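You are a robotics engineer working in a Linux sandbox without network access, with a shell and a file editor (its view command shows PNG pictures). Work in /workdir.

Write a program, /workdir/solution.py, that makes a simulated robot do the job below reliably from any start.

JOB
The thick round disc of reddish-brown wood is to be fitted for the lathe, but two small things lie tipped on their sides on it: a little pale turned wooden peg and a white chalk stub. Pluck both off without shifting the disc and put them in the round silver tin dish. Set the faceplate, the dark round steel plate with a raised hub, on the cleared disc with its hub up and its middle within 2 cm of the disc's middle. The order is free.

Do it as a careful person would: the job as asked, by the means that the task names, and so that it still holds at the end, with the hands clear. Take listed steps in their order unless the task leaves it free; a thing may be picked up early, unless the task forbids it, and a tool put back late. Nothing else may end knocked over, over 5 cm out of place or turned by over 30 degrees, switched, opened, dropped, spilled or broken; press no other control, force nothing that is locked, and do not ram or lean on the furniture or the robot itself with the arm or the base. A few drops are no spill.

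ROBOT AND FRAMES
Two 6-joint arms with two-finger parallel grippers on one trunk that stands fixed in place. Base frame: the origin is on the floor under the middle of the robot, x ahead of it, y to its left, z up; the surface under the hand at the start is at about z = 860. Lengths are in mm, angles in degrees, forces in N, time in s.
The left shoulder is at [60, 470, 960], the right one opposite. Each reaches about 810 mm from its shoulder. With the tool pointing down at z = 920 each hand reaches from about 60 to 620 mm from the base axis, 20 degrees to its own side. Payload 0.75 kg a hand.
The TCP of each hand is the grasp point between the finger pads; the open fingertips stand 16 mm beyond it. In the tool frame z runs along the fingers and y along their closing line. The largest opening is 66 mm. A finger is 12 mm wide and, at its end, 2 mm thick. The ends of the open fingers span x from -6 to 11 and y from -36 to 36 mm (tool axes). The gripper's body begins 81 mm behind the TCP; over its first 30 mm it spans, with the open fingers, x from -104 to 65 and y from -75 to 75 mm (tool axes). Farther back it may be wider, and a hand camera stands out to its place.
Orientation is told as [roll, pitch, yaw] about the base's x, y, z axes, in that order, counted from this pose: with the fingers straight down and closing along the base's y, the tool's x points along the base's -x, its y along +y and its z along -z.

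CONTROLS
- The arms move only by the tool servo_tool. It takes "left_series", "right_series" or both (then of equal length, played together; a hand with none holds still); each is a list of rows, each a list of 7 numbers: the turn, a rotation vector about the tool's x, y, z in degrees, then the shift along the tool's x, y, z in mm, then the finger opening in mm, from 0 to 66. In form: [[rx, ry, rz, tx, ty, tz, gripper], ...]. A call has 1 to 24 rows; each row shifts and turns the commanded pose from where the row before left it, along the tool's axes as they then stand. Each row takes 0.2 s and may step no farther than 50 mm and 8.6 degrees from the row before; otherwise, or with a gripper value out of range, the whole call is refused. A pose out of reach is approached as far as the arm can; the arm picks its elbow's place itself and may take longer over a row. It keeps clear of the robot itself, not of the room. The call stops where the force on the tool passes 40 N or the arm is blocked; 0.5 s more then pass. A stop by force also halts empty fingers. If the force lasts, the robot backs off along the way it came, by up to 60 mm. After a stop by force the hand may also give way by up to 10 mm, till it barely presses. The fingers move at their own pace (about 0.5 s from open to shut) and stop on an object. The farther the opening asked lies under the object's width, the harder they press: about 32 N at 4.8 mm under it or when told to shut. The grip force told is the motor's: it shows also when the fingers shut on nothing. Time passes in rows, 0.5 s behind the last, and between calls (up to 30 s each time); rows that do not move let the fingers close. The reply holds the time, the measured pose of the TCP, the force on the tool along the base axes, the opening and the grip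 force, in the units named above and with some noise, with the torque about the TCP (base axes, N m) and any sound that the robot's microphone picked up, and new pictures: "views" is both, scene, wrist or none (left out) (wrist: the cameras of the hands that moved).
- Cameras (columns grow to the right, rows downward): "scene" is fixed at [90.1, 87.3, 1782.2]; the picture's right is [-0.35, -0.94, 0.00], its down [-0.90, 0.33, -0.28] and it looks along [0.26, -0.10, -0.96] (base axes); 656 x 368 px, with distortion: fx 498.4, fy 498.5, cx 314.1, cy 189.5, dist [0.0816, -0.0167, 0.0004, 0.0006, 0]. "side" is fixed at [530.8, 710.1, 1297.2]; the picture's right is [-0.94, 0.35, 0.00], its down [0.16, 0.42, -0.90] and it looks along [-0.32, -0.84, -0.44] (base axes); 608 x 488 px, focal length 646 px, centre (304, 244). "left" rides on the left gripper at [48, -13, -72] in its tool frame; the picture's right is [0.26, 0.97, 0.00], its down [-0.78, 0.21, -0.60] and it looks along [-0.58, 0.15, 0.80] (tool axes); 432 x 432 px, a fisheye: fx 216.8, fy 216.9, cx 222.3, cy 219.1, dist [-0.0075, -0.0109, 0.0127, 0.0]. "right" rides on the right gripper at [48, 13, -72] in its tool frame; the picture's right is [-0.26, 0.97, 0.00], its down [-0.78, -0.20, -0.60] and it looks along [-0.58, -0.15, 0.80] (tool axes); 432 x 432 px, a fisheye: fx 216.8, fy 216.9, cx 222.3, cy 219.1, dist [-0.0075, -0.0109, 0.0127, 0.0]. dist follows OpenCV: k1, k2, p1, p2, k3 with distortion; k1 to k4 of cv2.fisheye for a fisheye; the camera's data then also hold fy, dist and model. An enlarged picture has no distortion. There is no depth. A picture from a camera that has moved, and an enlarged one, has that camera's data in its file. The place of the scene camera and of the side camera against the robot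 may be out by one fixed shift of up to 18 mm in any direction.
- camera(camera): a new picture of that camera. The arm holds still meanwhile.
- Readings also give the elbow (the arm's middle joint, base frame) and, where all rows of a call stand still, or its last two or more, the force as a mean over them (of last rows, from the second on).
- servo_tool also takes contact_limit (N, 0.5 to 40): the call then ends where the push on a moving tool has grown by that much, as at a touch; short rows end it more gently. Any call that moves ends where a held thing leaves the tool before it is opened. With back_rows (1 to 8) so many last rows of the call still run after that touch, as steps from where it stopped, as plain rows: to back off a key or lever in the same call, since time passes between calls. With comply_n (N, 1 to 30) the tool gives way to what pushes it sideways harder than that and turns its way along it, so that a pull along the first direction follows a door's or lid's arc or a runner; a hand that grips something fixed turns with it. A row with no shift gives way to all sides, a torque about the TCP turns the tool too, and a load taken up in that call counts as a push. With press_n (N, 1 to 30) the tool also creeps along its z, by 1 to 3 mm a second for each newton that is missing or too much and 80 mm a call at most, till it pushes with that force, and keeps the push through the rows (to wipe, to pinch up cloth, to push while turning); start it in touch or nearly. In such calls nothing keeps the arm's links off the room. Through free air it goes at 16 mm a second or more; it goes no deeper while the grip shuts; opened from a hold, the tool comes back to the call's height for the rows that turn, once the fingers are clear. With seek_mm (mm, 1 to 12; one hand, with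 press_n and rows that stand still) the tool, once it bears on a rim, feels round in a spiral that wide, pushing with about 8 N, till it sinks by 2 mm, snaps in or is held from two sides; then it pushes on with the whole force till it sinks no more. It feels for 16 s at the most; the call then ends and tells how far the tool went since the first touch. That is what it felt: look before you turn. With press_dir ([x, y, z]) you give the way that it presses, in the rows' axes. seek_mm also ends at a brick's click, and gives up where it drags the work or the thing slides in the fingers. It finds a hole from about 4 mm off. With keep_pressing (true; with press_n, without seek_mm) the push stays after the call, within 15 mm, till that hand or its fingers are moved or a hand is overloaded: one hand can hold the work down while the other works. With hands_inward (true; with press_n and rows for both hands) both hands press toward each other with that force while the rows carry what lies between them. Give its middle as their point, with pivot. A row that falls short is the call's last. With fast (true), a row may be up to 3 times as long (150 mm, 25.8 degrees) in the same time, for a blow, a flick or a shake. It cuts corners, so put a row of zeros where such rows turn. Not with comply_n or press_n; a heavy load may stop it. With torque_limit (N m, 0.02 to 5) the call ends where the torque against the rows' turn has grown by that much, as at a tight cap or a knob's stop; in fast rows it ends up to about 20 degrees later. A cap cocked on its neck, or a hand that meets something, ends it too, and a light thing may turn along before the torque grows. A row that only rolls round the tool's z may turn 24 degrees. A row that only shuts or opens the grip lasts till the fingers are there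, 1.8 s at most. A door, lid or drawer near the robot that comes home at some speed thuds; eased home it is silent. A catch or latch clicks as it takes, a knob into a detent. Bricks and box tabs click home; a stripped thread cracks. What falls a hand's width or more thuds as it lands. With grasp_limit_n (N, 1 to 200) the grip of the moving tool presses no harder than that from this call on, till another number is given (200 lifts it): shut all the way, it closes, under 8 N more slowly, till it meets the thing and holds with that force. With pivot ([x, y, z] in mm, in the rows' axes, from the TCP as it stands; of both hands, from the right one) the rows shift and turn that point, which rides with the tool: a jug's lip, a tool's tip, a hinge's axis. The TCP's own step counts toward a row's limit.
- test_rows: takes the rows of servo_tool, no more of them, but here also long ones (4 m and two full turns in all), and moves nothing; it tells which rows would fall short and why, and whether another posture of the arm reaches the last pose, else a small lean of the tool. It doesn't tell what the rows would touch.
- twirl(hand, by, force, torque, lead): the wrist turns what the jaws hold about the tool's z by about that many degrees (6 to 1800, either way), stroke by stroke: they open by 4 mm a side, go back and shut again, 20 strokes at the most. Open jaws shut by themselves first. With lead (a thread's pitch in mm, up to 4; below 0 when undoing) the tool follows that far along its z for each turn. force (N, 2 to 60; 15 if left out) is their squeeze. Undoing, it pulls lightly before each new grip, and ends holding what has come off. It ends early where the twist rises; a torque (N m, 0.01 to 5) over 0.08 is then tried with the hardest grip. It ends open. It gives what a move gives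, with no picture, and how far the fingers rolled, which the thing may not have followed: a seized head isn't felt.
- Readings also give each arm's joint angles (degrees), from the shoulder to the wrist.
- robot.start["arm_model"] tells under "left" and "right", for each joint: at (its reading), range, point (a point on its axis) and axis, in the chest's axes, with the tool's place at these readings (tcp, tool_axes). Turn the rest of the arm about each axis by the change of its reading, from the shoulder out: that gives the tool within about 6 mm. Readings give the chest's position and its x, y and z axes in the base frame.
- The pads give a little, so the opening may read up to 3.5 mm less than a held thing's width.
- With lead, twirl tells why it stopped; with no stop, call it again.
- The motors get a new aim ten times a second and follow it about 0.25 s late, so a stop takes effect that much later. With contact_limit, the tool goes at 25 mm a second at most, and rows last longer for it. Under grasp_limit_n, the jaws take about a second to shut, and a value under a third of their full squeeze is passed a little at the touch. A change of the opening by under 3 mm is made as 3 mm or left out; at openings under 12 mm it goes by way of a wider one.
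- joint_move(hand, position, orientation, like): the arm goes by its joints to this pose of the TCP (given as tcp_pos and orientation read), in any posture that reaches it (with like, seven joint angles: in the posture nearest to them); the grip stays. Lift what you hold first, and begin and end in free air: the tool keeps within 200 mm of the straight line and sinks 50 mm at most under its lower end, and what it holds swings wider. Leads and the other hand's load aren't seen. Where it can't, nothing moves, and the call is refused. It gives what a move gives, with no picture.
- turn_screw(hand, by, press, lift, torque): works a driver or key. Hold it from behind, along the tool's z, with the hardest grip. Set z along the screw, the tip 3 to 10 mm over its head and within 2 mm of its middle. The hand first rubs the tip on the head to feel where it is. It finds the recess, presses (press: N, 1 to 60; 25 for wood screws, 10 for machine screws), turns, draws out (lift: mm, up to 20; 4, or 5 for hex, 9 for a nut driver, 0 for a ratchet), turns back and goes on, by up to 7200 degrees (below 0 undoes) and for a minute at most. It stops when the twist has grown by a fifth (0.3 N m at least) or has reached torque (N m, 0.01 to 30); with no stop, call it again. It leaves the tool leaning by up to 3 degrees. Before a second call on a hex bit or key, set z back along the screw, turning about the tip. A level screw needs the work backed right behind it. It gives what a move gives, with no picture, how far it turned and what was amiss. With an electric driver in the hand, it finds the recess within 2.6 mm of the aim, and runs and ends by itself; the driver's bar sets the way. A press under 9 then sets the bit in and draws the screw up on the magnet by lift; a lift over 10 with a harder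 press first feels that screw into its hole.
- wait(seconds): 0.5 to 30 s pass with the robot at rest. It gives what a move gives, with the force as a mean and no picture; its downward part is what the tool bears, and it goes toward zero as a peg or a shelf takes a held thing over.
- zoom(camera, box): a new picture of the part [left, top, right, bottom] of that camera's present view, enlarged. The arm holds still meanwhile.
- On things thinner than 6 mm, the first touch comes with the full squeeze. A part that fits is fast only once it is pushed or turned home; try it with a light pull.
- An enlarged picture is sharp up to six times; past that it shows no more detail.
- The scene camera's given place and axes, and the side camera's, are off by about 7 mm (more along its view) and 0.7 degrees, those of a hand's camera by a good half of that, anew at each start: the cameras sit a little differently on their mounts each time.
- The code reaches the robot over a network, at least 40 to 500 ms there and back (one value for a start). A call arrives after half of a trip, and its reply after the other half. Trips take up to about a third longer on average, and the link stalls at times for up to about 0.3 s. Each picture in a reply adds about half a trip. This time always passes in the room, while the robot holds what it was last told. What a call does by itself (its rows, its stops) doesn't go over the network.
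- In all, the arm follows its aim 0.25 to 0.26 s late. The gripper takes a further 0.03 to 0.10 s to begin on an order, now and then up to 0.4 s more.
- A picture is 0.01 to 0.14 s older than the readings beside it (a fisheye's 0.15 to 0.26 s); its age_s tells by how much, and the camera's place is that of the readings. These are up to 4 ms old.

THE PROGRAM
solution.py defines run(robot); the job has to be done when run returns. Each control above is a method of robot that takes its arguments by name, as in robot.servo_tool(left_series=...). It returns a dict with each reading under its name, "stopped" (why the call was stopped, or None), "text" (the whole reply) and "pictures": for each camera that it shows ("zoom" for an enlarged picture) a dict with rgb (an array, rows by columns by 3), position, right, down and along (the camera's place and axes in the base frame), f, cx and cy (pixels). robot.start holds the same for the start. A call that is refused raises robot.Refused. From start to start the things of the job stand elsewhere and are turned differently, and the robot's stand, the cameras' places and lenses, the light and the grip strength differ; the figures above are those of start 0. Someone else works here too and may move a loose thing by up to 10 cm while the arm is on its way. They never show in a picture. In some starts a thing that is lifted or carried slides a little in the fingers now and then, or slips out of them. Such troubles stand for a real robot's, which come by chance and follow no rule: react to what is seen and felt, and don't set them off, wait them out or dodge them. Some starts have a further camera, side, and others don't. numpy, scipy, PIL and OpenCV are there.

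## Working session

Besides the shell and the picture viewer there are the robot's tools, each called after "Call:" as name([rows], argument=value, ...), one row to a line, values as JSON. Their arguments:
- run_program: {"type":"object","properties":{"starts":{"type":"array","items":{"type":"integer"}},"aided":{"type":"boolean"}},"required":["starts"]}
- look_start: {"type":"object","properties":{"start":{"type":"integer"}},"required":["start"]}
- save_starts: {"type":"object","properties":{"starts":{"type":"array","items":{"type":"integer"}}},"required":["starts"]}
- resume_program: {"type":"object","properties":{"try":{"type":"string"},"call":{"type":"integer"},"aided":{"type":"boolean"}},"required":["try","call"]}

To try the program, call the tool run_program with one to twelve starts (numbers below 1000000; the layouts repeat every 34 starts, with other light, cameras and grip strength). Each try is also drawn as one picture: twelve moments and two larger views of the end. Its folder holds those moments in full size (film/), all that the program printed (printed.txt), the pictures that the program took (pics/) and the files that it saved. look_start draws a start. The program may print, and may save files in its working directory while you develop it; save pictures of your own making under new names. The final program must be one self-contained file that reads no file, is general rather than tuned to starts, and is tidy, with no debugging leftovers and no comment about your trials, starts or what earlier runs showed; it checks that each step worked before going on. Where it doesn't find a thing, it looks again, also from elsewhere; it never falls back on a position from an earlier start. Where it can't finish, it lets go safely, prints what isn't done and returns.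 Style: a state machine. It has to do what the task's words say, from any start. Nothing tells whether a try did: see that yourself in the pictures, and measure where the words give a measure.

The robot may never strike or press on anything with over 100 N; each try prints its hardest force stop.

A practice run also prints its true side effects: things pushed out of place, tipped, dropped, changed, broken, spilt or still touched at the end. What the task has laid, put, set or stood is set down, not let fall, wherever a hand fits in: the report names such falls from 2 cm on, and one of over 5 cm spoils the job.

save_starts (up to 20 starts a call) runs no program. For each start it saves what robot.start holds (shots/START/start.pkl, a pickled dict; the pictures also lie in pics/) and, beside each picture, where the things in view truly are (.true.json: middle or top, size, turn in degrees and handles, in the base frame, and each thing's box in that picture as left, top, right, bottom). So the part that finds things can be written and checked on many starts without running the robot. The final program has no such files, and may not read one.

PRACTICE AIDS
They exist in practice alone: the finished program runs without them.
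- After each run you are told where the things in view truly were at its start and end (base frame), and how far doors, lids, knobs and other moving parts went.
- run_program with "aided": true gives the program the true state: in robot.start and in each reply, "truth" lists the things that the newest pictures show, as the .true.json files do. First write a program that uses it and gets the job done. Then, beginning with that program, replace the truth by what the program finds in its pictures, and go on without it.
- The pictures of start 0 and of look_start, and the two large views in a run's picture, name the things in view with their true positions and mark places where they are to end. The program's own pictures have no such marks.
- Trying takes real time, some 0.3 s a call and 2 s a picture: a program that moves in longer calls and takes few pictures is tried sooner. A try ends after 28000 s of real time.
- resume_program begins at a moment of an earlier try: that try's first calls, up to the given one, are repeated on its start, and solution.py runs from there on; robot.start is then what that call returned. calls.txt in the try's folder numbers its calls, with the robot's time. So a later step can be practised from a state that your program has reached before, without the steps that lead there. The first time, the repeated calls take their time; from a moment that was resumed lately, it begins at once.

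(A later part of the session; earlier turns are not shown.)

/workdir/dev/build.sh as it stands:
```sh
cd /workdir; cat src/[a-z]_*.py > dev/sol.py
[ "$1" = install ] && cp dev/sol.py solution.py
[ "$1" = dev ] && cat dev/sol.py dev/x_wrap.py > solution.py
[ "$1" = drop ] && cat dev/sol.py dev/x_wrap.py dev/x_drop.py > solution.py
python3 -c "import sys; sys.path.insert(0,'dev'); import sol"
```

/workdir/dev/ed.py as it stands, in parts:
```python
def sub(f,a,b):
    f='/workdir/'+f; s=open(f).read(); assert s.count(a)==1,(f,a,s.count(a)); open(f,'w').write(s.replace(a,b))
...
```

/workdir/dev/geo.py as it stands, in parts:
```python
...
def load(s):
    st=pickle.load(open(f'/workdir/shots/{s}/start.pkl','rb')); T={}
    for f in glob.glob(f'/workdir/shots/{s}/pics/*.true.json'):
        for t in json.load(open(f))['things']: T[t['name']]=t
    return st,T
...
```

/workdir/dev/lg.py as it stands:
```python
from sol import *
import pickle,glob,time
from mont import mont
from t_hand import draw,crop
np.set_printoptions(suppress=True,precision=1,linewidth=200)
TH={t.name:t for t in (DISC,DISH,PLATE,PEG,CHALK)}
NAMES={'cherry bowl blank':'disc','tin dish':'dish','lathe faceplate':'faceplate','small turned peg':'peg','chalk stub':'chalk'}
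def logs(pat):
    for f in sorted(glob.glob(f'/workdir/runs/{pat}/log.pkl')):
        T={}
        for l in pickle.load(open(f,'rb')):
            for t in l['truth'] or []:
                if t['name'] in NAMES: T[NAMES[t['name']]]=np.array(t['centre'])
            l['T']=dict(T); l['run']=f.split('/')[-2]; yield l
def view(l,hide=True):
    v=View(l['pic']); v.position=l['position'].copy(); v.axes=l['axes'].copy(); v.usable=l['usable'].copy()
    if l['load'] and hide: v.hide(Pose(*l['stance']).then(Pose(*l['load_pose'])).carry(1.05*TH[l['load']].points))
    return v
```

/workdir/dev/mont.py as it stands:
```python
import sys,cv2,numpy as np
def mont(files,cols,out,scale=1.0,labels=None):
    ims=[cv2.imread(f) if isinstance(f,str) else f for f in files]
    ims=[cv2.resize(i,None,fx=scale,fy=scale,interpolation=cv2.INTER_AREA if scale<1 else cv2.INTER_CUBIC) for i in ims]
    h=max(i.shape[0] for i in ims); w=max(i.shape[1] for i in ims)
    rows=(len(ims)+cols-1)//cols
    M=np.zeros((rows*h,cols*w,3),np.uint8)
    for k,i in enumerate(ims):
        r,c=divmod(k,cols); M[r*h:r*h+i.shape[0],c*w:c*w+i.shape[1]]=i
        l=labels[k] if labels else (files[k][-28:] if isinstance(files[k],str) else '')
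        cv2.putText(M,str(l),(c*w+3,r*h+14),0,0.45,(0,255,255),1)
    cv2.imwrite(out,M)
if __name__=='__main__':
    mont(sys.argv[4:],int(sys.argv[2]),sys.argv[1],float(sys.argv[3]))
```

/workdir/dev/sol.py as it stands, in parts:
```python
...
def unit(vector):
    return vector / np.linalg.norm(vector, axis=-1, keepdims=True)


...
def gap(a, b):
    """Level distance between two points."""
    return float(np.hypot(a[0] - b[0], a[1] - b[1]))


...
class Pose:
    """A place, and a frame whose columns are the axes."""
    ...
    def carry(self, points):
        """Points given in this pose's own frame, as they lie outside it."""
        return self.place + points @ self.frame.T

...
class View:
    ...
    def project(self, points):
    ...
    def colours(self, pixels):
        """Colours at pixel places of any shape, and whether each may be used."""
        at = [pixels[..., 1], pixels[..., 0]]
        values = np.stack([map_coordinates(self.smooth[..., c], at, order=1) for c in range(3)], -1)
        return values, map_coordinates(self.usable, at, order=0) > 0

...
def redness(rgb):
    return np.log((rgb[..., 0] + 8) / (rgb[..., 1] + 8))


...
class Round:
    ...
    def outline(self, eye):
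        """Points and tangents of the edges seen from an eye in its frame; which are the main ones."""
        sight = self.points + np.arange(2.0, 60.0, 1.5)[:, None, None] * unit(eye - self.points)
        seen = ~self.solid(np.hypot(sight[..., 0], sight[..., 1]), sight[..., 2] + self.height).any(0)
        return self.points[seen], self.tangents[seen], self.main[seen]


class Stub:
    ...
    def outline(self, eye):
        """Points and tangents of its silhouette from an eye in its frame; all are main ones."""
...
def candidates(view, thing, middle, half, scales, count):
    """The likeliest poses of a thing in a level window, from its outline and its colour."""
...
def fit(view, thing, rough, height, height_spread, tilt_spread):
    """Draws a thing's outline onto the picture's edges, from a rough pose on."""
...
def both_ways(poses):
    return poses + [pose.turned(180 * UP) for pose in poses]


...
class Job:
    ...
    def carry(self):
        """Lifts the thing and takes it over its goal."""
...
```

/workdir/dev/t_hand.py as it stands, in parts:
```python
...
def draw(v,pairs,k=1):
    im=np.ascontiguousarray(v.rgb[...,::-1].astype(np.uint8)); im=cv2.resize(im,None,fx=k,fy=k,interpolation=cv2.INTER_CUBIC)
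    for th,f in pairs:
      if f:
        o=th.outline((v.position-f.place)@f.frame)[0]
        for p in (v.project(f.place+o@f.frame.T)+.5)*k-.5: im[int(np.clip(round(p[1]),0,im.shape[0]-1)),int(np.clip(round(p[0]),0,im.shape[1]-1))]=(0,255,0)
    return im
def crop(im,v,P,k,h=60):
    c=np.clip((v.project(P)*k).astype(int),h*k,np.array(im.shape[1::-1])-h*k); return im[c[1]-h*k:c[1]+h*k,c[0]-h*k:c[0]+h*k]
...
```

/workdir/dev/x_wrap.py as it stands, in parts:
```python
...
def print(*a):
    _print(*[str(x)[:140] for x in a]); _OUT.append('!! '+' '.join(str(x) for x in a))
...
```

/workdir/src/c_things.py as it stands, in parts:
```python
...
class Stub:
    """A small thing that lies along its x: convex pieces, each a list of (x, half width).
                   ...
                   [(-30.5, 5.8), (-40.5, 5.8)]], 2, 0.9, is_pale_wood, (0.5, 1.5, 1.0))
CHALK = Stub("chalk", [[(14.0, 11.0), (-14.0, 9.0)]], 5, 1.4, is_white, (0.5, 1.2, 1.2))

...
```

```bash
cd /workdir; cat src/i_job.py
```

```text
# ---------------------------------------------------------------- the job

MOST_TROUBLES = 10


class Lost(Trouble):
    """A thing is not in the picture."""

    def __init__(self, thing):
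        super().__init__(f"the {thing.name} is not seen where it was expected")
        self.thing = thing


class Job:
    """The state machine. Each state is a method that returns the next state.

    survey, then for each thing: choose, find, reach, grasp, carry, lower, release, confirm; finish.
    Any trouble leads to recover, and from there to search, carry or find, or in the end to give_up.
    """

    def __init__(self, robot):
        self.robot = robot
        self.scene = Scene()
        self.hands = [Hand(robot, "right"), Hand(robot, "left")]
        self.hand = self.hands[0]
        self.thing = None
        self.sought = None
        self.taken_at = None
        self.troubles = 0
        self.given_up = set()

    def run(self):
        state = self.survey
        while state:
            try:
                state = state()
            except (Trouble, self.robot.Refused) as trouble:
                print(f"In state {state.__name__}: {trouble}")
                if isinstance(trouble, Lost):
                    self.sought = trouble.thing
                self.troubles += 1
                state = self.recover if self.troubles < MOST_TROUBLES else self.give_up

    # ------------------------------------------------------------ helpers

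    def nearest_hand(self, place):
        return min(self.hands, key=lambda hand: gap(hand.kinematics.shoulder, place))

    def use(self, hand):
        for other in self.hands:
            if other is not hand:
                other.park()
        self.hand = hand

    def check_load(self):
        if self.hand.load and not self.hand.holds:
            raise Trouble(f"the {self.thing.name} has slipped out")

    def sight(self, thing, needed=True):
        """Takes a picture and notes where a thing now is. Tells how far that is from where it was."""
        before = self.scene.place_of(thing)
        view = self.hand.look()
        self.check_load()
        if not self.scene.track(self.hand, view, thing) and needed:
            raise Lost(thing)
        return gap(self.scene.place_of(thing), before)

    def expect_still(self, thing, tolerance, needed=True):
        if self.sight(thing, needed) > tolerance:
            raise Trouble(f"the {thing.name} has moved")

    def put_pose(self, hand, load_pose):
        """The best tool pose in reach for setting the held thing down at its goal, or None."""
        goal = self.scene.known[GOALS[self.thing]]
        if self.thing is PLATE:
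            options = plate_options(hand, load_pose, goal)
        else:
            options = dish_options(hand, self.thing, load_pose, goal, self.scene.free_side(self.thing))
        return next((pose for _, pose in sorted(options, key=lambda o: o[0]) if hand.reaches(pose, 60.0)), None)

    def target(self):
        pose = self.put_pose(self.hand, self.hand.load_pose)
        if not pose:
            raise Trouble(f"the {GOALS[self.thing].name} is out of reach")
        return pose

    def plan_grasp(self):
        """The hand and grasp that take the thing best and can also set it down."""
        thing, lying = self.thing, self.scene.known[self.thing]
        posts = self.scene.posts(self.hand, thing)
        options = [(cost + 15 * (hand is not self.hand), hand, grasp) for hand in self.hands
                   if viewing_pose(hand, self.scene.place_of(GOALS[thing]))
                   for cost, grasp in grasp_options(hand, thing, lying)]
        best, least = None, np.inf
        for cost, hand, grasp in sorted(options, key=lambda o: o[0]):
            if cost >= least:
                break
            pose = grasp_pose(thing, lying, grasp)
            cost += crowding(pose, grasp.opening, posts, self.hand.bench)
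            if cost < least and hand.reaches(pose, 50.0) and self.put_pose(hand, pose.inverse().then(lying)):
                best, least = (hand, grasp), cost
        if not best:
            raise Trouble(f"neither hand can take the {thing.name} to its place")
        return best

    def over(self, pose):
        """The pose straight over another at which the load passes over all other things."""
        lowest = pose.then(self.hand.load_pose).carry(self.thing.points)[:, 2].min()
        return pose.shifted((self.hand.bench + self.scene.highest_top(self.thing) + 25 - lowest) * UP)

    def vantage_points(self):
        """Places to look at for the thing sought: where it was, round that, then all over the bench."""
        last = self.scene.place_of(self.sought)
        places = [np.array([x, y, 0.0]) for y in range(-400, 441, 140) for x in (310, 440)]
        places.sort(key=lambda p: (self.nearest_hand(p) is not self.hand, gap(p, self.hand.pose.place)))
        if last is not None:
            places = [last, *(last + 70 * heading(np.array([90.0, 0.0, -90.0, 180.0]))), *places]
        return [np.r_[np.clip(x, 280, 480), y, BENCH_Z + 30] for x, y, _ in places]

    # ------------------------------------------------------------ states

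    def survey(self):
        """Clears the fixed cameras' view and finds the round things in it."""
        for hand in self.hands:
            hand.park()
        for camera in ("scene", "side"):
            missing = [thing for thing in (DISC, PLATE, DISH) if thing not in self.scene.known]
            if missing and camera in self.robot.start["pictures"]:
                view = View(self.robot.camera(camera=camera)["pictures"][camera])
                for thing in missing:
                    self.scene.sight_from_afar(self.robot, camera, view, thing)
        return self.choose

    def choose(self):
        """Picks the next thing to move, and the hand for it."""
        scene = self.scene
        left = [thing for thing in GOALS if not scene.is_placed(thing) and thing not in self.given_up]
        if not left or left[0] is PLATE and DISC in (scene.lies_on[CHALK], scene.lies_on[PEG]):
            return self.finish
        if left[0] is not self.thing:
            self.thing, self.troubles = left[0], 0
        for needed in (GOALS[self.thing], scene.lies_on[self.thing] or self.thing):
            if needed not in scene.known:
                raise Lost(needed)
        self.use(self.nearest_hand((scene.place_of(self.thing) + scene.place_of(GOALS[self.thing])) / 2))
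        return self.find

    def find(self):
        """Has the hand's camera look at the thing, and at its neighbour on the disc."""
        hand, scene, thing = self.hand, self.scene, self.thing
        pose = viewing_pose(hand, scene.place_of(thing))
        if not pose:
            raise Lost(thing)
        hand.recall(scene.lies_on[thing] or thing)
        hand.travel(pose)
        view = hand.look()
        if thing is CHALK and scene.lies_on[PEG] is DISC:
            scene.track(hand, view, PEG)
        if not scene.track(hand, view, thing):
            raise Lost(thing)
        return self.choose if scene.is_placed(thing) else self.reach

    def reach(self):
        """Brings the open fingers round the thing, looking again on the way in."""
        thing, known = self.thing, self.scene.known
        hand, grasp = self.plan_grasp()
        if hand is not self.hand:
            self.use(hand)
            hand.travel(viewing_pose(hand, known[thing].place) or hand.rest)
            self.sight(thing)
        planned_for = known[thing].azimuth

        def goal():
            twist = 0.0 if thing is PLATE else wrap(known[thing].azimuth - planned_for, 180)
            if abs(twist) > 15:
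                raise Trouble(f"the {thing.name} has turned")
            return grasp_pose(thing, known[thing], grasp._replace(frame=turn(twist * UP) @ grasp.frame))

        hand.opening = grasp.opening
        hand.travel(backed(goal(), 75.0))
        self.expect_still(thing, 25.0)
        hand.go(backed(goal(), 32.0), step=12.0)
        self.expect_still(thing, 10.0)
        hand.go(backed(goal(), 10.0), step=8.0)
        hand.go(goal(), step=4.0, free=False)
        if hand.pose.place[2] > goal().place[2] + 8:
            raise Trouble(f"the fingers are blocked on their way round the {thing.name}")
        self.expect_still(thing, 10.0, needed=False)
        miss = goal().place - hand.pose.place
        if abs(miss[2]) > 3 or np.hypot(*miss[:2]) > 4:
            hand.go(goal(), step=3.0, free=False)
        return self.grasp

    def grasp(self):
        """Shuts the fingers and checks their width."""
        hand, thing, grip = self.hand, self.thing, GRIPS[self.thing]
        hand.set_fingers(0.0, grasp_limit_n=grip.squeeze)
        if not grip.widths[0] < hand.width < grip.widths[1]:
            raise Trouble(f"the fingers read {hand.width:.0f} mm, which is not the {thing.name}")
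        held = hand.stance.inverse().then(self.scene.known[thing])
        hand.load, hand.load_pose = thing, held.shifted([0.0, -held.carry(grip.point)[1], 0.0])
        self.taken_at = hand.stance
        return self.carry

    def carry(self):
        """Lifts the thing and takes it over its goal."""
        hand, goal = self.hand, GOALS[self.thing]
        hand.rise_to(self.over(hand.stance).place[2])
        self.check_load()
        hand.recall(goal)
        hand.go(self.over(self.target()), step=20.0)
        self.sight(goal)
        return self.lower

    def lower(self):
        """Sets the thing down, looking again on the way."""
        hand, grip, goal = self.hand, GRIPS[self.thing], GOALS[self.thing]
        pose = self.target()
        hand.go(self.over(pose), pose.shifted(grip.hover * UP), step=10.0)
        self.expect_still(goal, 12.0)
        pose = self.target()
        hand.go(pose.shifted(12.0 * UP), step=8.0)
        hand.go(pose.shifted(-grip.press * UP), step=4.0, free=False)
        if hand.pose.place[2] > pose.place[2] + 12:
            raise Trouble(f"the {self.thing.name} is blocked on its way down")
        self.expect_still(goal, 12.0, needed=False)
        return self.release

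    def release(self):
        hand, thing = self.hand, self.thing
        self.scene.expect(thing, GOALS[thing], hand.stance.then(hand.load_pose))
        hand.withdraw(GRIPS[thing].release)
        return self.confirm

    def confirm(self):
        """Sees that the thing lies where the job wants it."""
        self.sight(self.thing)
        if not self.scene.is_placed(self.thing):
            raise Trouble(f"the {self.thing.name} does not lie well")
        return self.choose

    def recover(self):
        """Gets the hand clear, with its load if it still has it, and picks up the thread."""
        hand = self.hand
        hand.set_fingers(hand.opening)
        if hand.holds:
            hand.rise_to(self.over(hand.stance).place[2])
        else:
            if hand.load:
                self.sought = hand.load
                self.scene.expect(hand.load, None, hand.stance.then(hand.load_pose))
            hand.withdraw(10.0)
        hand.anchor()
        if self.sought:
            return self.search
        if not self.thing:
            return self.survey
        return self.carry if hand.load else self.choose

    def search(self):
        """Looks for a lost thing with the hands' cameras."""
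        for place in self.vantage_points():
            hand = self.hand if self.hand.load else self.nearest_hand(place)
            pose = viewing_pose(hand, place)
            if pose:
                self.use(hand)
                hand.travel(pose)
                view = hand.look()
                self.check_load()
                if self.scene.spot(hand, view, self.sought, place):
                    self.sought = None
                    return self.carry if hand.load else self.choose
        print(f"The {self.sought.name} is nowhere to be seen.")
        return self.give_up

    def give_up(self):
        """Puts a held thing back where it was taken, and leaves it at that."""
        hand = self.hand
        with suppress(Trouble, self.robot.Refused):
            if hand.holds:
                hand.travel(self.taken_at)
        with suppress(Trouble, self.robot.Refused):
            hand.withdraw(10.0)
        self.given_up.add(self.thing)
        self.sought = None
        return self.choose

    def finish(self):
        for hand in self.hands:
            with suppress(Trouble, self.robot.Refused):
                hand.park()
        for thing, goal in GOALS.items():
            if not self.scene.is_placed(thing):
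                print(f"Not done: the {thing.name} was not seen in its place at the {goal.name}.")
        return None


def run(robot):
    Job(robot).run()
```

```bash
cd /workdir; cat dev/ed.py dev/x_wrap.py dev/x_drop.py dev/t_bench.py dev/t_empty.py; ls dev runs
```

```text
def sub(f,a,b):
    f='/workdir/'+f; s=open(f).read(); assert s.count(a)==1,(f,a,s.count(a)); open(f,'w').write(s.replace(a,b))
def between(f,a,b,new):
    f='/workdir/'+f; s=open(f).read(); i=s.index(a); j=s.index(b,i); open(f,'w').write(s[:i]+new+s[j:])


# ======== development logging only ========
import pickle, time, copy, traceback
np.set_printoptions(suppress=True,precision=1,linewidth=200)
_LOG=[]; _OUT=[]
_NAMES={'cherry bowl blank':'disc','tin dish':'dish','lathe faceplate':'faceplate','small turned peg':'peg','chalk stub':'chalk'}
_T={}
_print=print
def print(*a):
    _print(*[str(x)[:140] for x in a]); _OUT.append('!! '+' '.join(str(x) for x in a))
def _note(*a): _OUT.append('  '+' '.join(str(x) for x in a))
class _Robot:
    def __init__(s,r): s.r=r; s.start=r.start; s.Refused=r.Refused; s.n=0; s.see(r.start)
    def see(s,rep):
        for t in rep.get('truth') or []:
            n=_NAMES.get(t['name'])
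            if n and 'centre' in t:
                c=np.array(t['centre'])
                if n in _T and np.linalg.norm(_T[n]-c)>2 and not (_JOB and _JOB[0].hand.load and _JOB[0].hand.load.name==n): _note('TRUE',n,_T[n],'->',c,t.get('yaw'))
                _T[n]=c
    def __getattr__(s,k):
        f=getattr(s.r,k)
        def g(**kw):
            rep=f(**kw); s.n+=1; s.see(rep)
            if rep.get('stopped'): _note('call',s.n,'STOP',rep['stopped'][:250])
            for key in rep:
                if 'sound' in key and rep[key]: _note('call',s.n,'SOUND',rep[key])
            return rep
        return g
_JOB=[]
def _wrap(cls,name,after=None,before=None):
    f=getattr(cls,name)
    def g(self,*a,**k):
        if before: before(self,*a)
        r=f(self,*a,**k)
        if after: after(self,r,*a)
        return r
    g.__name__=name; setattr(cls,name,g)
def _look(h,v):
    if not _JOB: return
    j=_JOB[0]
    _LOG.append(dict(call=j.robot.n,hand=h.name,pic=h.reading['pictures'][h.name],position=v.position.copy(),axes=v.axes.copy(),usable=v.usable.copy(),stance=(h.stance.place,h.stance.frame),width=h.width,bench=h.bench,
        load=h.load and h.load.name,load_pose=h.load and (h.load_pose.place,h.load_pose.frame),known={t.name:(p.place,p.frame) for t,p in j.scene.known.items()},lies_on={t.name:b and b.name for t,b in j.scene.lies_on.items()},truth=h.reading.get('truth'),state=j.state_name))
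_wrap(Hand,'present_view',_look)
def _ss(sc,s,h,v,t,*a):
    n=_JOB[0].robot.n
    if not s: return _note(n,'MISS',t.name)
    p=sc.known[t].place
    _note(n,'see',t.name,f'{s.support:.2f}/{s.seen:.2f}',p,'d',(p-_T[t.name])[:2] if t.name in _T else '',f'bench {h.bench:.1f} w {h.width:.1f}','lv',turn_vector(h.level)[:2])
def _ml(sc,s,h,v,t,b,*a):
    n=_JOB[0].robot.n
    if not s: return _note(n,'MISS',t.name,'on',b and b.name)
    _note(n,'see',t.name,f'{s.support:.2f}/{s.seen:.2f}','on',b and b.name,s.place,'d',(s.place-_T[t.name])[:2] if t.name in _T else '',f'az {s.azimuth:.0f}','off',s.place-sc.known[b].place if b else '')
_wrap(Scene,'sight_standing',_ss); _wrap(Scene,'match_lying',_ml)
def _ld0(h,v): h._lp=h.load_pose
def _ld(h,s,v):
    if h.load is not CHALK: _note('load',s and f'{s.support:.2f}/{s.seen:.2f}','shift',h.load_pose.place-h._lp.place,'axis',(h.load_pose.frame[:,2 if h.load is PLATE else 0])*57.3,'was',(h._lp.frame[:,2 if h.load is PLATE else 0])*57.3)
_wrap(Hand,'measure_load',_ld,_ld0)
def _pg(j,r): g=r[1]; _note('plan',r[0].name,f'az {facing(g.frame):.0f} lean {np.degrees(np.arccos(-g.frame[2,2])):.0f} side {np.degrees(np.arcsin(g.frame[2,1])):.0f} along {g.along} open {g.opening}')
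_wrap(Job,'plan_grasp',_pg)
def _go(h,r,*poses):
    if h._free is False: _note('miss',poses[-1].place-h.pose.place,'F',h.read('wrist_force'),f'az {facing(h.stance.frame):.0f} lean {np.degrees(np.arccos(-h.stance.frame[2,2])):.0f}')
_go0=Hand.go
def _go1(h,*p,**k):
    h._free=k.get('free',True); _go0(h,*p,**k); _go(h,None,*p)
Hand.go=_go1
for _n in 'survey choose find search reach grasp carry lower release confirm recover give_up finish'.split():
    def _b(j,_n=_n): j.state_name=_n; _OUT.append(f"[{j.robot.n}] {_n} {j.thing and j.thing.name} {j.hand.name} t={j.hand.reading['clock']:.0f} w={j.hand.width:.1f}")
    if hasattr(Job,_n): _wrap(Job,_n,before=_b)
def run(robot):
    try:
        j=Job(_Robot(robot)); _JOB.append(j); j.run()
    except Exception:
        _OUT.append(traceback.format_exc()); raise
    finally:
        pickle.dump(_LOG,open('log.pkl','wb')); open('trace.txt','w').write('\n'.join(_OUT)+'\n')

# ---- injected drops (development only)
_DROPS={}
_go2=Hand.go
def _go3(h,*p,**k):
    j=_JOB[0] if _JOB else None
    if j and h.load and j.state_name=='carry' and k.get('step')==20.0 and h.load.name not in _DROPS:
        rng=np.random.default_rng(int(abs(j.robot.start['left_tcp_pos'][0])*1000+abs(j.robot.start['right_tcp_pos'][1])*77)+len(_DROPS)+SALT)
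        f=_DROPS[h.load.name]=float(rng.choice(FRACTIONS[h.load.name]))
        if f>=0:
            a=h.stance; b=p[-1]; mid=Pose(a.place+f*(b.place-a.place),turn(f*turn_vector(b.frame@a.frame.T))@a.frame)
            _go2(h,mid,step=20.); print('INJECT drop',h.load.name,f,h.stance.then(h.load_pose).place)
            h.set_fingers(h.width+8); h.set_fingers(0.); h.anchored=False
            raise Stopped('injected drop')
    _go2(h,*p,**k)
Hand.go=_go3
SALT=0
FRACTIONS={'chalk':[0,.2,.35,.5,.65,.8,1],'peg':[0,.2,.35,.5,.65,.8,1],'faceplate':[.3,.45,.6,.7,.8,.9]}
import dbg,sol
from lg import *
import sys
def share(view,thing,s):
    eye=(view.position-s.place)@s.frame; o,t,_=thing.outline(eye); n=unit(np.cross(t,eye)); n*=np.sign((n*o).sum(1))[:,None]
    i=view.colours(view.project(s.carry(o-4*n)))[0]; out,u=view.colours(view.project(s.carry(o+4*n)))
    return (u&thing.is_own_colour(i)).mean(),(u&(redness(out)>np.maximum(redness(i),.05)+.17)).mean()
def bench_cases(pat):
    for l in logs(pat):
        for n in ('chalk','peg'):
            T=l['T'].get(n)
            if l['load'] or T is None or T[2]>880 or gap(T,l['T']['dish'])<40 or l['call']==0: continue
            if n not in [NAMES.get(t['name']) for t in l['truth'] or []]: continue
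            P=Pose(*l['stance']); c=P.place+P.frame[:,2]*(P.place[2]-870)/-P.frame[2,2]
            if gap(c,T)<90: yield l,n
if __name__=='__main__':
  ims=[];lab=[];seen=set()
  for l,n in bench_cases('014_*'):
    key=(l['run'],n,l['state'] if l['state']!='search' else 'find')
    if key in seen: continue
    seen.add(key); v=view(l); th=TH[n]; m=np.r_[l['T'][n][:2],l['bench']+th.height]
    C=both_ways(candidates(v,th,m,25,[1.],3)+[Pose(m,turn(a*UP)) for a in range(0,180,30)])
    F=[(dbg.fit(v,th,q,m[2],3,1),q) for q in C]; F=[f for f in F if f[0] and gap(f[0].place,m)<25]
    if not F: print('none',key); continue
    q=max(F,key=lambda f:f[0].support+.2*f[0].seen)[1]; s=dbg.fit(v,th,q,m[2],3,1); im,tx=dbg.show(v,th,s); ims.append(im); lab.append(f"{l['run'][9:]}:{l['call']} {tx[:9]} p{tx[-4:]} %.2f %.2f"%share(v,th,s))
  mont(ims,5,'m.png',.8,labels=lab)
from lg import *
import sys
R={}; I=[]
def benchy(v,th,s):
    o=th.outline((v.position-s.place)@s.frame)[0]
    a,u=v.colours(v.project(s.carry(o+5*unit(o))))
    return (u&(redness(a)>.25)).mean()
for l in logs(sys.argv[1]):
    v=view(l); K={n:Pose(*p) for n,p in l['known'].items()}
    for base in (DISH,DISC):
        m=K[base.name].place
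        if gap(m,l['stance'][0])>170 or l['state']=='reach': continue
        d=best_of([fit(v,base,K[base.name],m[2],6,2)],0.6,.35)
        if not d: continue
        v=view(l); Rr=turn(np.degrees(np.cross(d.frame[:,2],UP))); P=l['stance'][0]; v.swing(Rr,P); c=P+Rr@(d.place-P)
        for th in (CHALK,PEG):
            if l['lies_on'][th.name]==base.name and l['load']!=th.name: continue
            z=c[2]-33+th.height+(12 if th is PEG else 2) if base is DISH else c[2]+th.height; mid=np.r_[c[:2],z]
            C=both_ways(candidates(v,th,mid,base.radius-8,[1.0],3))
            if th is PEG and base is DISH: C=[q.then(Pose(np.zeros(3),turn([0,t,0]))) for q in C for t in (-18,18)]
            F=[fit(v,th,q,z,*((5,10 if th is PEG else 3) if base is DISH else (.5,.5))) for q in C]
            f=best_of([f for f in F if f and gap(f.place,c)<base.radius-8],0,0.35)
            if f: R.setdefault((base.name,th.name),[]).append((round(f.support,2),round(f.seen,2))); I.append((f.support,crop(draw(v,[(th,f)],2),v,f.place,2,50),f'{base.name} {th.name} {f.support:.2f}/{f.seen:.2f}'))
for k,r in R.items(): print(k,len(r),[(float(a),float(b)) for a,b in sorted(r)[::-1][:10]])
I.sort(key=lambda x:-x[0]); mont([i[1] for i in I[:14]],7,'m.png',1,labels=[i[2] for i in I[:14]])
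dev:
build.sh
dbg.py
ed.py
evset.py
fing.py
fing2.py
geo.py
kin.py
lg.py
m.png
mkset.py
mont.py
mounts.pkl
old_c_round.py
old_h_job.py
set.pkl
sol.py
sol_v1.py
stats.py
t_bench.py
t_cases.py
t_chalk.py
t_dbg.py
t_empty.py
t_false.py
t_hand.py
t_indish.py
t_mask.py
t_scene.py
t_shape.py
t_var.py
table.py
views_disc.pkl
x_drop.py
x_motion.py
x_motion2.py
x_wrap.py

runs:
003_start0
004_start0
005_start0
006_start0
006_start1
006_start2
007_start25
007_start3
007_start32
007_start6
008_start0
008_start3
009_start3
010_start0
011_start1
011_start10
011_start11
011_start12
011_start2
011_start3
011_start4
011_start5
011_start6
011_start7
011_start8
011_start9
012_start1
012_start3
012_start4
012_start8
013_start13
013_start14
013_start15
013_start16
013_start17
013_start18
013_start19
013_start20
013_start21
013_start22
013_start23
013_start24
014_start26
014_start27
014_start28
014_start29
014_start30
014_start31
```

```bash
cd /workdir; cat dev/t_chalk.py dev/t_indish.py dev/stats.py dev/lg.py dev/dbg.py; nproc
```

```text
from lg import *
import sol,t_bench
from multiprocessing import Pool
C=[]
for i,(l,n) in enumerate(t_bench.bench_cases('014_*')):
    if n=='chalk' and i%2==0 and l['call']<110: C.append(('bench'+l['run'][9:],l,np.r_[l['T'][n][:2],l['bench']+10],None))
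for i,l in enumerate(logs('01[34]_*')):
    if l['load'] or 'chalk' not in l['known']: continue
    if l['lies_on']['chalk']=='disc' and l['state']=='reach' and i%3==0: C.append(('disc',l,np.r_[l['known']['chalk'][0][:2],l['bench']+60],Pose(*l['known']['chalk']).azimuth))
    if l['lies_on']['chalk']=='dish' and l['lies_on']['peg']=='disc' and l['state']=='confirm': C.append(('dish',l,np.r_[l['known']['chalk'][0][:2],l['bench']+14],Pose(*l['known']['chalk']).azimuth))
def one(a):
    k,th=a; tag,l,m,az=C[k]; th=Stub('chalk',*th,is_white,(0.5,1.2,1.2)); v=view(l); m=m.copy(); m[2]+=th.height-10
    R=both_ways(candidates(v,th,m,22,[1.],2)+([Pose(m,turn(az*UP))] if az is not None else []))
    f=best_of([f for f in (fit(v,th,q,m[2],2 if tag!='disc' else .5,1) for q in R) if f and gap(f.place,m)<25],0,.45)
    return (f.support,wrap(f.azimuth-(az if az is not None else l['yaw'] if 'yaw' in l else 0),180)) if f else (0,0)
if __name__=='__main__':
  print(len(C))
  with Pool(2) as p:
    for th in (([[(14,11),(-14,9)]],2,1.4),([[(14,11),(-14,9)]],5,1.4),([[(15.5,10.5),(-15.5,8.5)]],5,1.4),([[(16.5,9),(14,10.7),(-14,8.7),(-16.5,7)]],5,1.4),([[(16.5,9),(14,10.7),(-14,8.7),(-16.5,7)]],8,1.4),([[(16,10.3),(-16,8)]],8,1.4)):
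        R=p.map(one,[(k,th) for k in range(len(C))]); o=''
        for tag in sorted({c[0] for c in C}):
            s=np.array([r[0] for r,c in zip(R,C) if c[0]==tag]); o+=f' | {tag} {np.percentile(s,15):.2f} {np.median(s):.2f}'
        print(th,o)
from lg import *
import sys
ims=[];lab=[]
for l in logs(sys.argv[1]):
    if l['load'] or l['state'] not in ('release','confirm') or l['hand']!='right': continue
    v=view(l); K={n:Pose(*p) for n,p in l['known'].items()}
    m=K['dish'].place
    d=best_of([fit(v,DISH,q,m[2],4,1.5) for q in [K['dish']]],0.3,.2)
    if not d: print('no dish'); continue
    R=turn(np.degrees(np.cross(d.frame[:,2],UP))); P=l['stance'][0]; v.swing(R,P); c=P+R@(d.place-P)
    out=f"{l['run']} dish {d.support:.2f}/{d.seen:.2f}"; pairs=[]
    for th in (CHALK,PEG):
        if l['lies_on'][th.name]!='dish': continue
        z=c[2]-33+th.height+(12 if th is PEG else 2); mid=np.r_[c[:2],z]
        C=both_ways(candidates(v,th,mid,36,[1.0],3))
        if th is PEG: C=[q.then(Pose(np.zeros(3),turn([0,t,0]))) for q in C for t in (-18,18)]
        C+=both_ways([K[th.name]])
        F=[fit(v,th,q,z,5,10) for q in C]
        f=best_of(F,0,0.2)
        if f:
            out+=f" | {th.name} {f.support:.2f}/{f.seen:.2f} err {f.place-c-(l['T'][th.name]-l['T']['dish']-[0,0,18])} pitch {np.degrees(np.arcsin(f.frame[2,0])):.0f}"
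            pairs.append((th,f))
    print(out); ims.append(crop(draw(v,pairs,2),v,c-[0,0,20],2,65)); lab.append(l['run'][4:])
mont(ims,6,'m.png',1,labels=lab)
import sys,glob,re,numpy as np
S={}; 
for f in sorted(sum((glob.glob(f'/workdir/runs/{p}/trace.txt') for p in sys.argv[1:]),[])):
    run=f.split('/')[-2]; st=''
    for line in open(f):
        m=re.match(r'\[\d+\] (\w+) (\w+)',line)
        if m: st=m[1]+':'+m[2]; continue
        m=re.match(r'\s+\d+ see (\w+) ([\d.]+)/([\d.]+)( on \w+)?',line)
        if m: S.setdefault(st+' '+m[1]+(m[4] or ''),[]).append((float(m[2]),float(m[3]),run))
        if m and st.startswith('confirm') and 'off' in line: S.setdefault('OFF '+m[1],[]).append([float(x) for x in line.split('off')[1].strip()[1:-1].split()])
        if line.startswith('!!') or 'MISS' in line or 'Trace' in line or 'SOUND' in line: print(run,st,line.strip()[:150])
        m=re.match(r'\s+miss \[(.*?)\] F \[(.*?)\]',line)
        if m: S.setdefault('MISSV '+st,[]).append([float(x) for x in (m[1]+' '+m[2]).split()])
np.set_printoptions(suppress=True,precision=1,linewidth=200)
for k,v in sorted(S.items()):
    if k.startswith('OFF'): a=np.array(v); print(k,'max xy',np.hypot(a[:,0],a[:,1]).max().round(1),'z',a[:,2].min(),a[:,2].max())
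    elif k.startswith('MISSV'): a=np.array(v); print(k,len(a),'min',a.min(0),'max',a.max(0))
    else: lo=min(v); print(f'{k:38s} n={len(v):3d} sup min {lo[0]:.2f} ({lo[2][4:]}) med {np.median([x[0] for x in v]):.2f} seen min {min(x[1] for x in v):.2f}')
from sol import *
import pickle,glob,time
from mont import mont
from t_hand import draw,crop
np.set_printoptions(suppress=True,precision=1,linewidth=200)
TH={t.name:t for t in (DISC,DISH,PLATE,PEG,CHALK)}
NAMES={'cherry bowl blank':'disc','tin dish':'dish','lathe faceplate':'faceplate','small turned peg':'peg','chalk stub':'chalk'}
def logs(pat):
    for f in sorted(glob.glob(f'/workdir/runs/{pat}/log.pkl')):
        T={}
        for l in pickle.load(open(f,'rb')):
            for t in l['truth'] or []:
                if t['name'] in NAMES: T[NAMES[t['name']]]=np.array(t['centre'])
            l['T']=dict(T); l['run']=f.split('/')[-2]; yield l
def view(l,hide=True):
    v=View(l['pic']); v.position=l['position'].copy(); v.axes=l['axes'].copy(); v.usable=l['usable'].copy()
    if l['load'] and hide: v.hide(Pose(*l['stance']).then(Pose(*l['load_pose'])).carry(1.05*TH[l['load']].points))
    return v
from lg import *
import sol,inspect
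src=inspect.getsource(sol.fit).replace("    return Sighting(","    DBG.update(locals())\n    return Sighting(")
DBG={}; sol.DBG=DBG; exec(src,sol.__dict__); fit=sol.fit
def pick(run,call): return [l for l in logs(run) if l['call']==call][0]
def show(v,th,s,k=4,h=42):
    d=dict(DBG); im=cv2.resize(np.ascontiguousarray(v.rgb[...,::-1].astype(np.uint8)),None,fx=k,fy=k,interpolation=cv2.INTER_CUBIC)
    px=v.project(s.carry(d['outline']))
    for p,a,iv in zip((px+.5)*k-.5,d['agrees'],d['in_view']):
        if iv: cv2.circle(im,(int(round(p[0])),int(round(p[1]))),1,(0,255,0) if a else (0,0,255),-1)
    h=int(np.ptp(px,axis=0).max()/2+8); c=(px.min(0)+px.max(0))/2
    return cv2.resize(cv2.getRectSubPix(im,(2*h*k,2*h*k),tuple((c*k).tolist())),(380,380)),f"{s.support:.2f}/{s.seen:.2f} pur {d['purity']:.2f}"
if __name__=='__main__':
    ims=[];lab=[]
    for run,call,n,base in (('013_start13',76,'faceplate',DISC),('013_start20',83,'faceplate',DISC),('013_start20',87,'faceplate',DISC),('013_start22',75,'faceplate',DISC),('012_start1',63,'faceplate',None),('013_start22',59,'faceplate',None),('013_start22',57,'faceplate',None),('013_start20',21,'dish',None)):
        l=min(logs(run),key=lambda l:abs(l['call']-call)); v=view(l); th=TH[n]
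        m=np.r_[l['known'][n][0][:2],l['bench']+origin_height(th,base)]
        C=[Pose(m)]+candidates(v,th,m,60,np.arange(.85,1.16,.03),2)
        F=[(fit(v,th,q,m[2],4,1.5),q) for q in C]; F=[f for f in F if f[0]]
        if not F: print('none',run,call); ims.append(np.where(v.usable[...,None]>0,v.rgb,v.rgb*.6+[0,70,0])[26:406,26:406,::-1].astype(np.uint8)); lab.append(run); continue
        q=max(F,key=lambda f:f[0].support)[1]; s=fit(v,th,q,m[2],4,1.5)
        im,t=show(v,th,s); ims.append(im); lab.append(run[9:]+' '+t)
    mont(ims,4,'m.png',1,labels=lab)
2
```

```bash
cd /workdir; cat > /tmp/e1.py <<'EOF'
import sys; sys.path.insert(0,'/workdir/dev')
from ed import *
sub('src/c_things.py','CHALK = Stub("chalk", [[(14.0, 11.0), (-14.0, 9.0)]], 5, 1.4,','CHALK = Stub("chalk", [[(16.0, 10.3), (-16.0, 8.0)]], 8, 1.4,')
EOF
python3 /tmp/e1.py; sh dev/build.sh; cd dev; time python3 t_empty.py '013_start1[3-8]'
```

```text
('dish', 'chalk') 8 [(0.64, 0.4), (0.53, 0.46), (0.49, 0.39), (0.48, 0.42), (0.43, 0.43), (0.42, 0.4), (0.41, 0.38), (0.37, 0.37)]
('dish', 'peg') 11 [(0.65, 0.39), (0.54, 0.35), (0.49, 0.38), (0.48, 0.48), (0.47, 0.47), (0.45, 0.45), (0.44, 0.44), (0.43, 0.42), (0.39, 0.39), (0.39, 0.37)]
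('disc', 'peg') 6 [(0.46, 0.46), (0.46, 0.46), (0.42, 0.42), (0.4, 0.4), (0.4, 0.4), (0.4, 0.4)]
real	0m44.355s
user	0m44.083s
sys	0m0.460s
```

```bash
cd /workdir/dev; cat > t_bench2.py <<'EOF'
from lg import *
import sol,sys
from multiprocessing import Pool
L=[l for l in logs('014_*') if not l['load'] and l['call']>0 and l['state'] in ('search','find','reach')]
L+= [l for i,l in enumerate(logs('013_start1[3-9]')) if not l['load'] and l['call']>0 and l['state'] in ('find',)]
def feats(v,thing,s):
    eye=(v.position-s.place)@s.frame; o,t,_=thing.outline(eye); n=unit(np.cross(t,eye)); n*=np.sign((n*o).sum(1))[:,None]
    i=v.colours(v.project(s.carry(o-4*n)))[0]; out,u=v.colours(v.project(s.carry(o+4*n)))
    return dict(i=i,out=out,u=u)
def one(k):
    l=L[k]; v=view(l); P=Pose(*l['stance']); c=P.place+P.frame[:,2]*(P.place[2]-890)/-P.frame[2,2]; R=[]
    for n in ('chalk','peg'):
        th=TH[n]; m=np.r_[c[:2],l['bench']+th.height]; T=l['T'].get(n)
        F=[fit(v,th,q,m[2],2,1) for q in both_ways(candidates(v,th,m,140.,[1.],4))]
        F=[f for f in F if f and gap(f.place,m)<145 and f.support>.5 and f.seen>.4]
        F.sort(key=lambda f:-f.support); K=[]
        for f in F:
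            if all(gap(f.place,g.place)>15 for g in K): K.append(f)
        onb=T is not None and T[2]<880 and gap(T,l['T']['dish'])>40
        for f in K:
            R.append(dict(k=k,run=l['run'],call=l['call'],n=n,true=bool(onb and gap(T,f.place)<25),sup=f.support,seen=f.seen,place=f.place,frame=f.frame,near={o:gap(l['T'][o],f.place) for o in l['T']},crop=crop(draw(v,[],2),v,f.place,2,50),**feats(v,th,f)))
        if onb and gap(T,m)<110 and not any(r['true'] and r['n']==n for r in R): R.append(dict(k=k,run=l['run'],call=l['call'],n=n,missed=True,crop=crop(draw(v,[],2),v,np.r_[T[:2],m[2]],2,50)))
    return R
if __name__=='__main__':
    print(len(L))
    with Pool(2) as p: R=sum(p.map(one,range(len(L))),[])
    pickle.dump(R,open('bench.pkl','wb')); print(len(R))
EOF
time python3 t_bench2.py
```

```text
398multiprocessing.pool.RemoteTraceback: 
"""
Traceback (most recent call last):
  File "/workdir/dev/t_bench2.py", line 22, in one
    if onb and gap(T,m)<110 and not any(r['true'] and r['n']==n for r in R): R.append(dict(k=k,run=l['run'],call=l['call'],n=n,missed=True,crop=crop(draw(v,[],2),v,np.r_[T[:2],m[2]],2,50)))
                                    ~~~^^^^^^^^^^^^^^^^^^^^^^^^^^^^^^^^^^^^
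  File "/workdir/dev/t_bench2.py", line 22, in <genexpr>
    if onb and gap(T,m)<110 and not any(r['true'] and r['n']==n for r in R): R.append(dict(k=k,run=l['run'],call=l['call'],n=n,missed=True,crop=crop(draw(v,[],2),v,np.r_[T[:2],m[2]],2,50)))
                                        ~^^^^^^^^
KeyError: 'true'
"""

The above exception was the direct cause of the following exception:

Traceback (most recent call last):
  File "/workdir/dev/t_bench2.py", line 26, in <module>
    with Pool(2) as p: R=sum(p.map(one,range(len(L))),[])
                             ~~~~~^^^^^^^^^^^^^^^^^^^
KeyError: 'true'

real	2m28.118s
user	4m29.421s
sys	0m1.772s
```

```bash
cd /workdir/dev; sed -i "s/any(r\['true'\] and/any(r.get('true') and/" t_bench2.py; time python3 t_bench2.py
cat > t_b3.py <<'EOF'
from lg import *
R=pickle.load(open('bench.pkl','rb'))
for n in ('chalk','peg'):
    T=[r for r in R if r['n']==n and r.get('true')]; F=[r for r in R if r['n']==n and r.get('true') is False]; M=[r for r in R if r['n']==n and r.get('missed')]
    print(n,len(T),len(F),len(M))
    th=TH[n]
    def f(r):
        i,o,u=r['i'],r['out'],r['u']
        a=(u&th.is_own_colour(i)&(redness(o)>np.maximum(redness(i),.05)+.17)).mean()
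        b=(u&th.is_own_colour(i)&~th.is_own_colour(o)&(redness(o)>.15)).mean()
        c=(u&th.is_own_colour(i)&(redness(o)>np.maximum(redness(i),.05)+.08)).mean()
        return np.array([r['sup'],r['seen'],a,b,c])
    for tag,S in (('true',T),('false',F)):
        A=np.array([f(r) for r in S]); np.set_printoptions(precision=2); print(tag,np.percentile(A,[0,10,25,50,90,100],axis=0).T)
    F=sorted([r for r in F if r['seen']>.5 and r['sup']>.6],key=lambda r:-f(r)[4])[:16]
    T=sorted(T,key=lambda r:min(f(r)[4],f(r)[0]))[:16]
    mont([r['crop'] for r in F+T+M[:8]],8,f'm_{n}.png',.9,labels=['F %.2f %.2f %.2f %.2f'%tuple(f(r)[[0,2,3,4]]) for r in F]+['T %.2f %.2f %.2f %.2f'%tuple(f(r)[[0,2,3,4]]) for r in T]+[r['run'][9:]+':%d'%r['call'] for r in M[:8]])
EOF
python3 t_b3.py
```

```text
398
877
chalk 109 526 1
true [[0.53 0.65 0.72 0.79 0.87 0.91]
 [0.45 0.65 0.71 0.79 0.87 0.91]
 [0.09 0.47 0.81 0.87 0.98 1.  ]
 [0.13 0.58 0.83 0.94 1.   1.  ]
 [0.36 0.63 0.85 0.93 0.98 1.  ]]
false [[0.5  0.52 0.55 0.58 0.74 0.87]
 [0.41 0.51 0.54 0.57 0.74 0.85]
 [0.   0.   0.16 0.32 0.55 0.8 ]
 [0.   0.15 0.27 0.37 0.62 0.8 ]
 [0.   0.06 0.28 0.39 0.67 0.98]]
peg 150 82 9
true [[0.51 0.57 0.61 0.78 0.94 1.  ]
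 [0.43 0.57 0.6  0.78 0.94 1.  ]
 [0.12 0.21 0.46 0.53 0.65 0.98]
 [0.18 0.65 0.67 0.74 0.91 1.  ]
 [0.18 0.39 0.54 0.66 0.78 1.  ]]
false [[0.51 0.52 0.54 0.57 0.68 0.84]
 [0.4  0.46 0.51 0.56 0.65 0.74]
 [0.   0.17 0.24 0.46 0.8  0.85]
 [0.02 0.2  0.32 0.39 0.49 0.65]
 [0.   0.24 0.41 0.73 0.9  0.97]]
real	2m41.547s
user	5m17.131s
sys	0m1.538s
```

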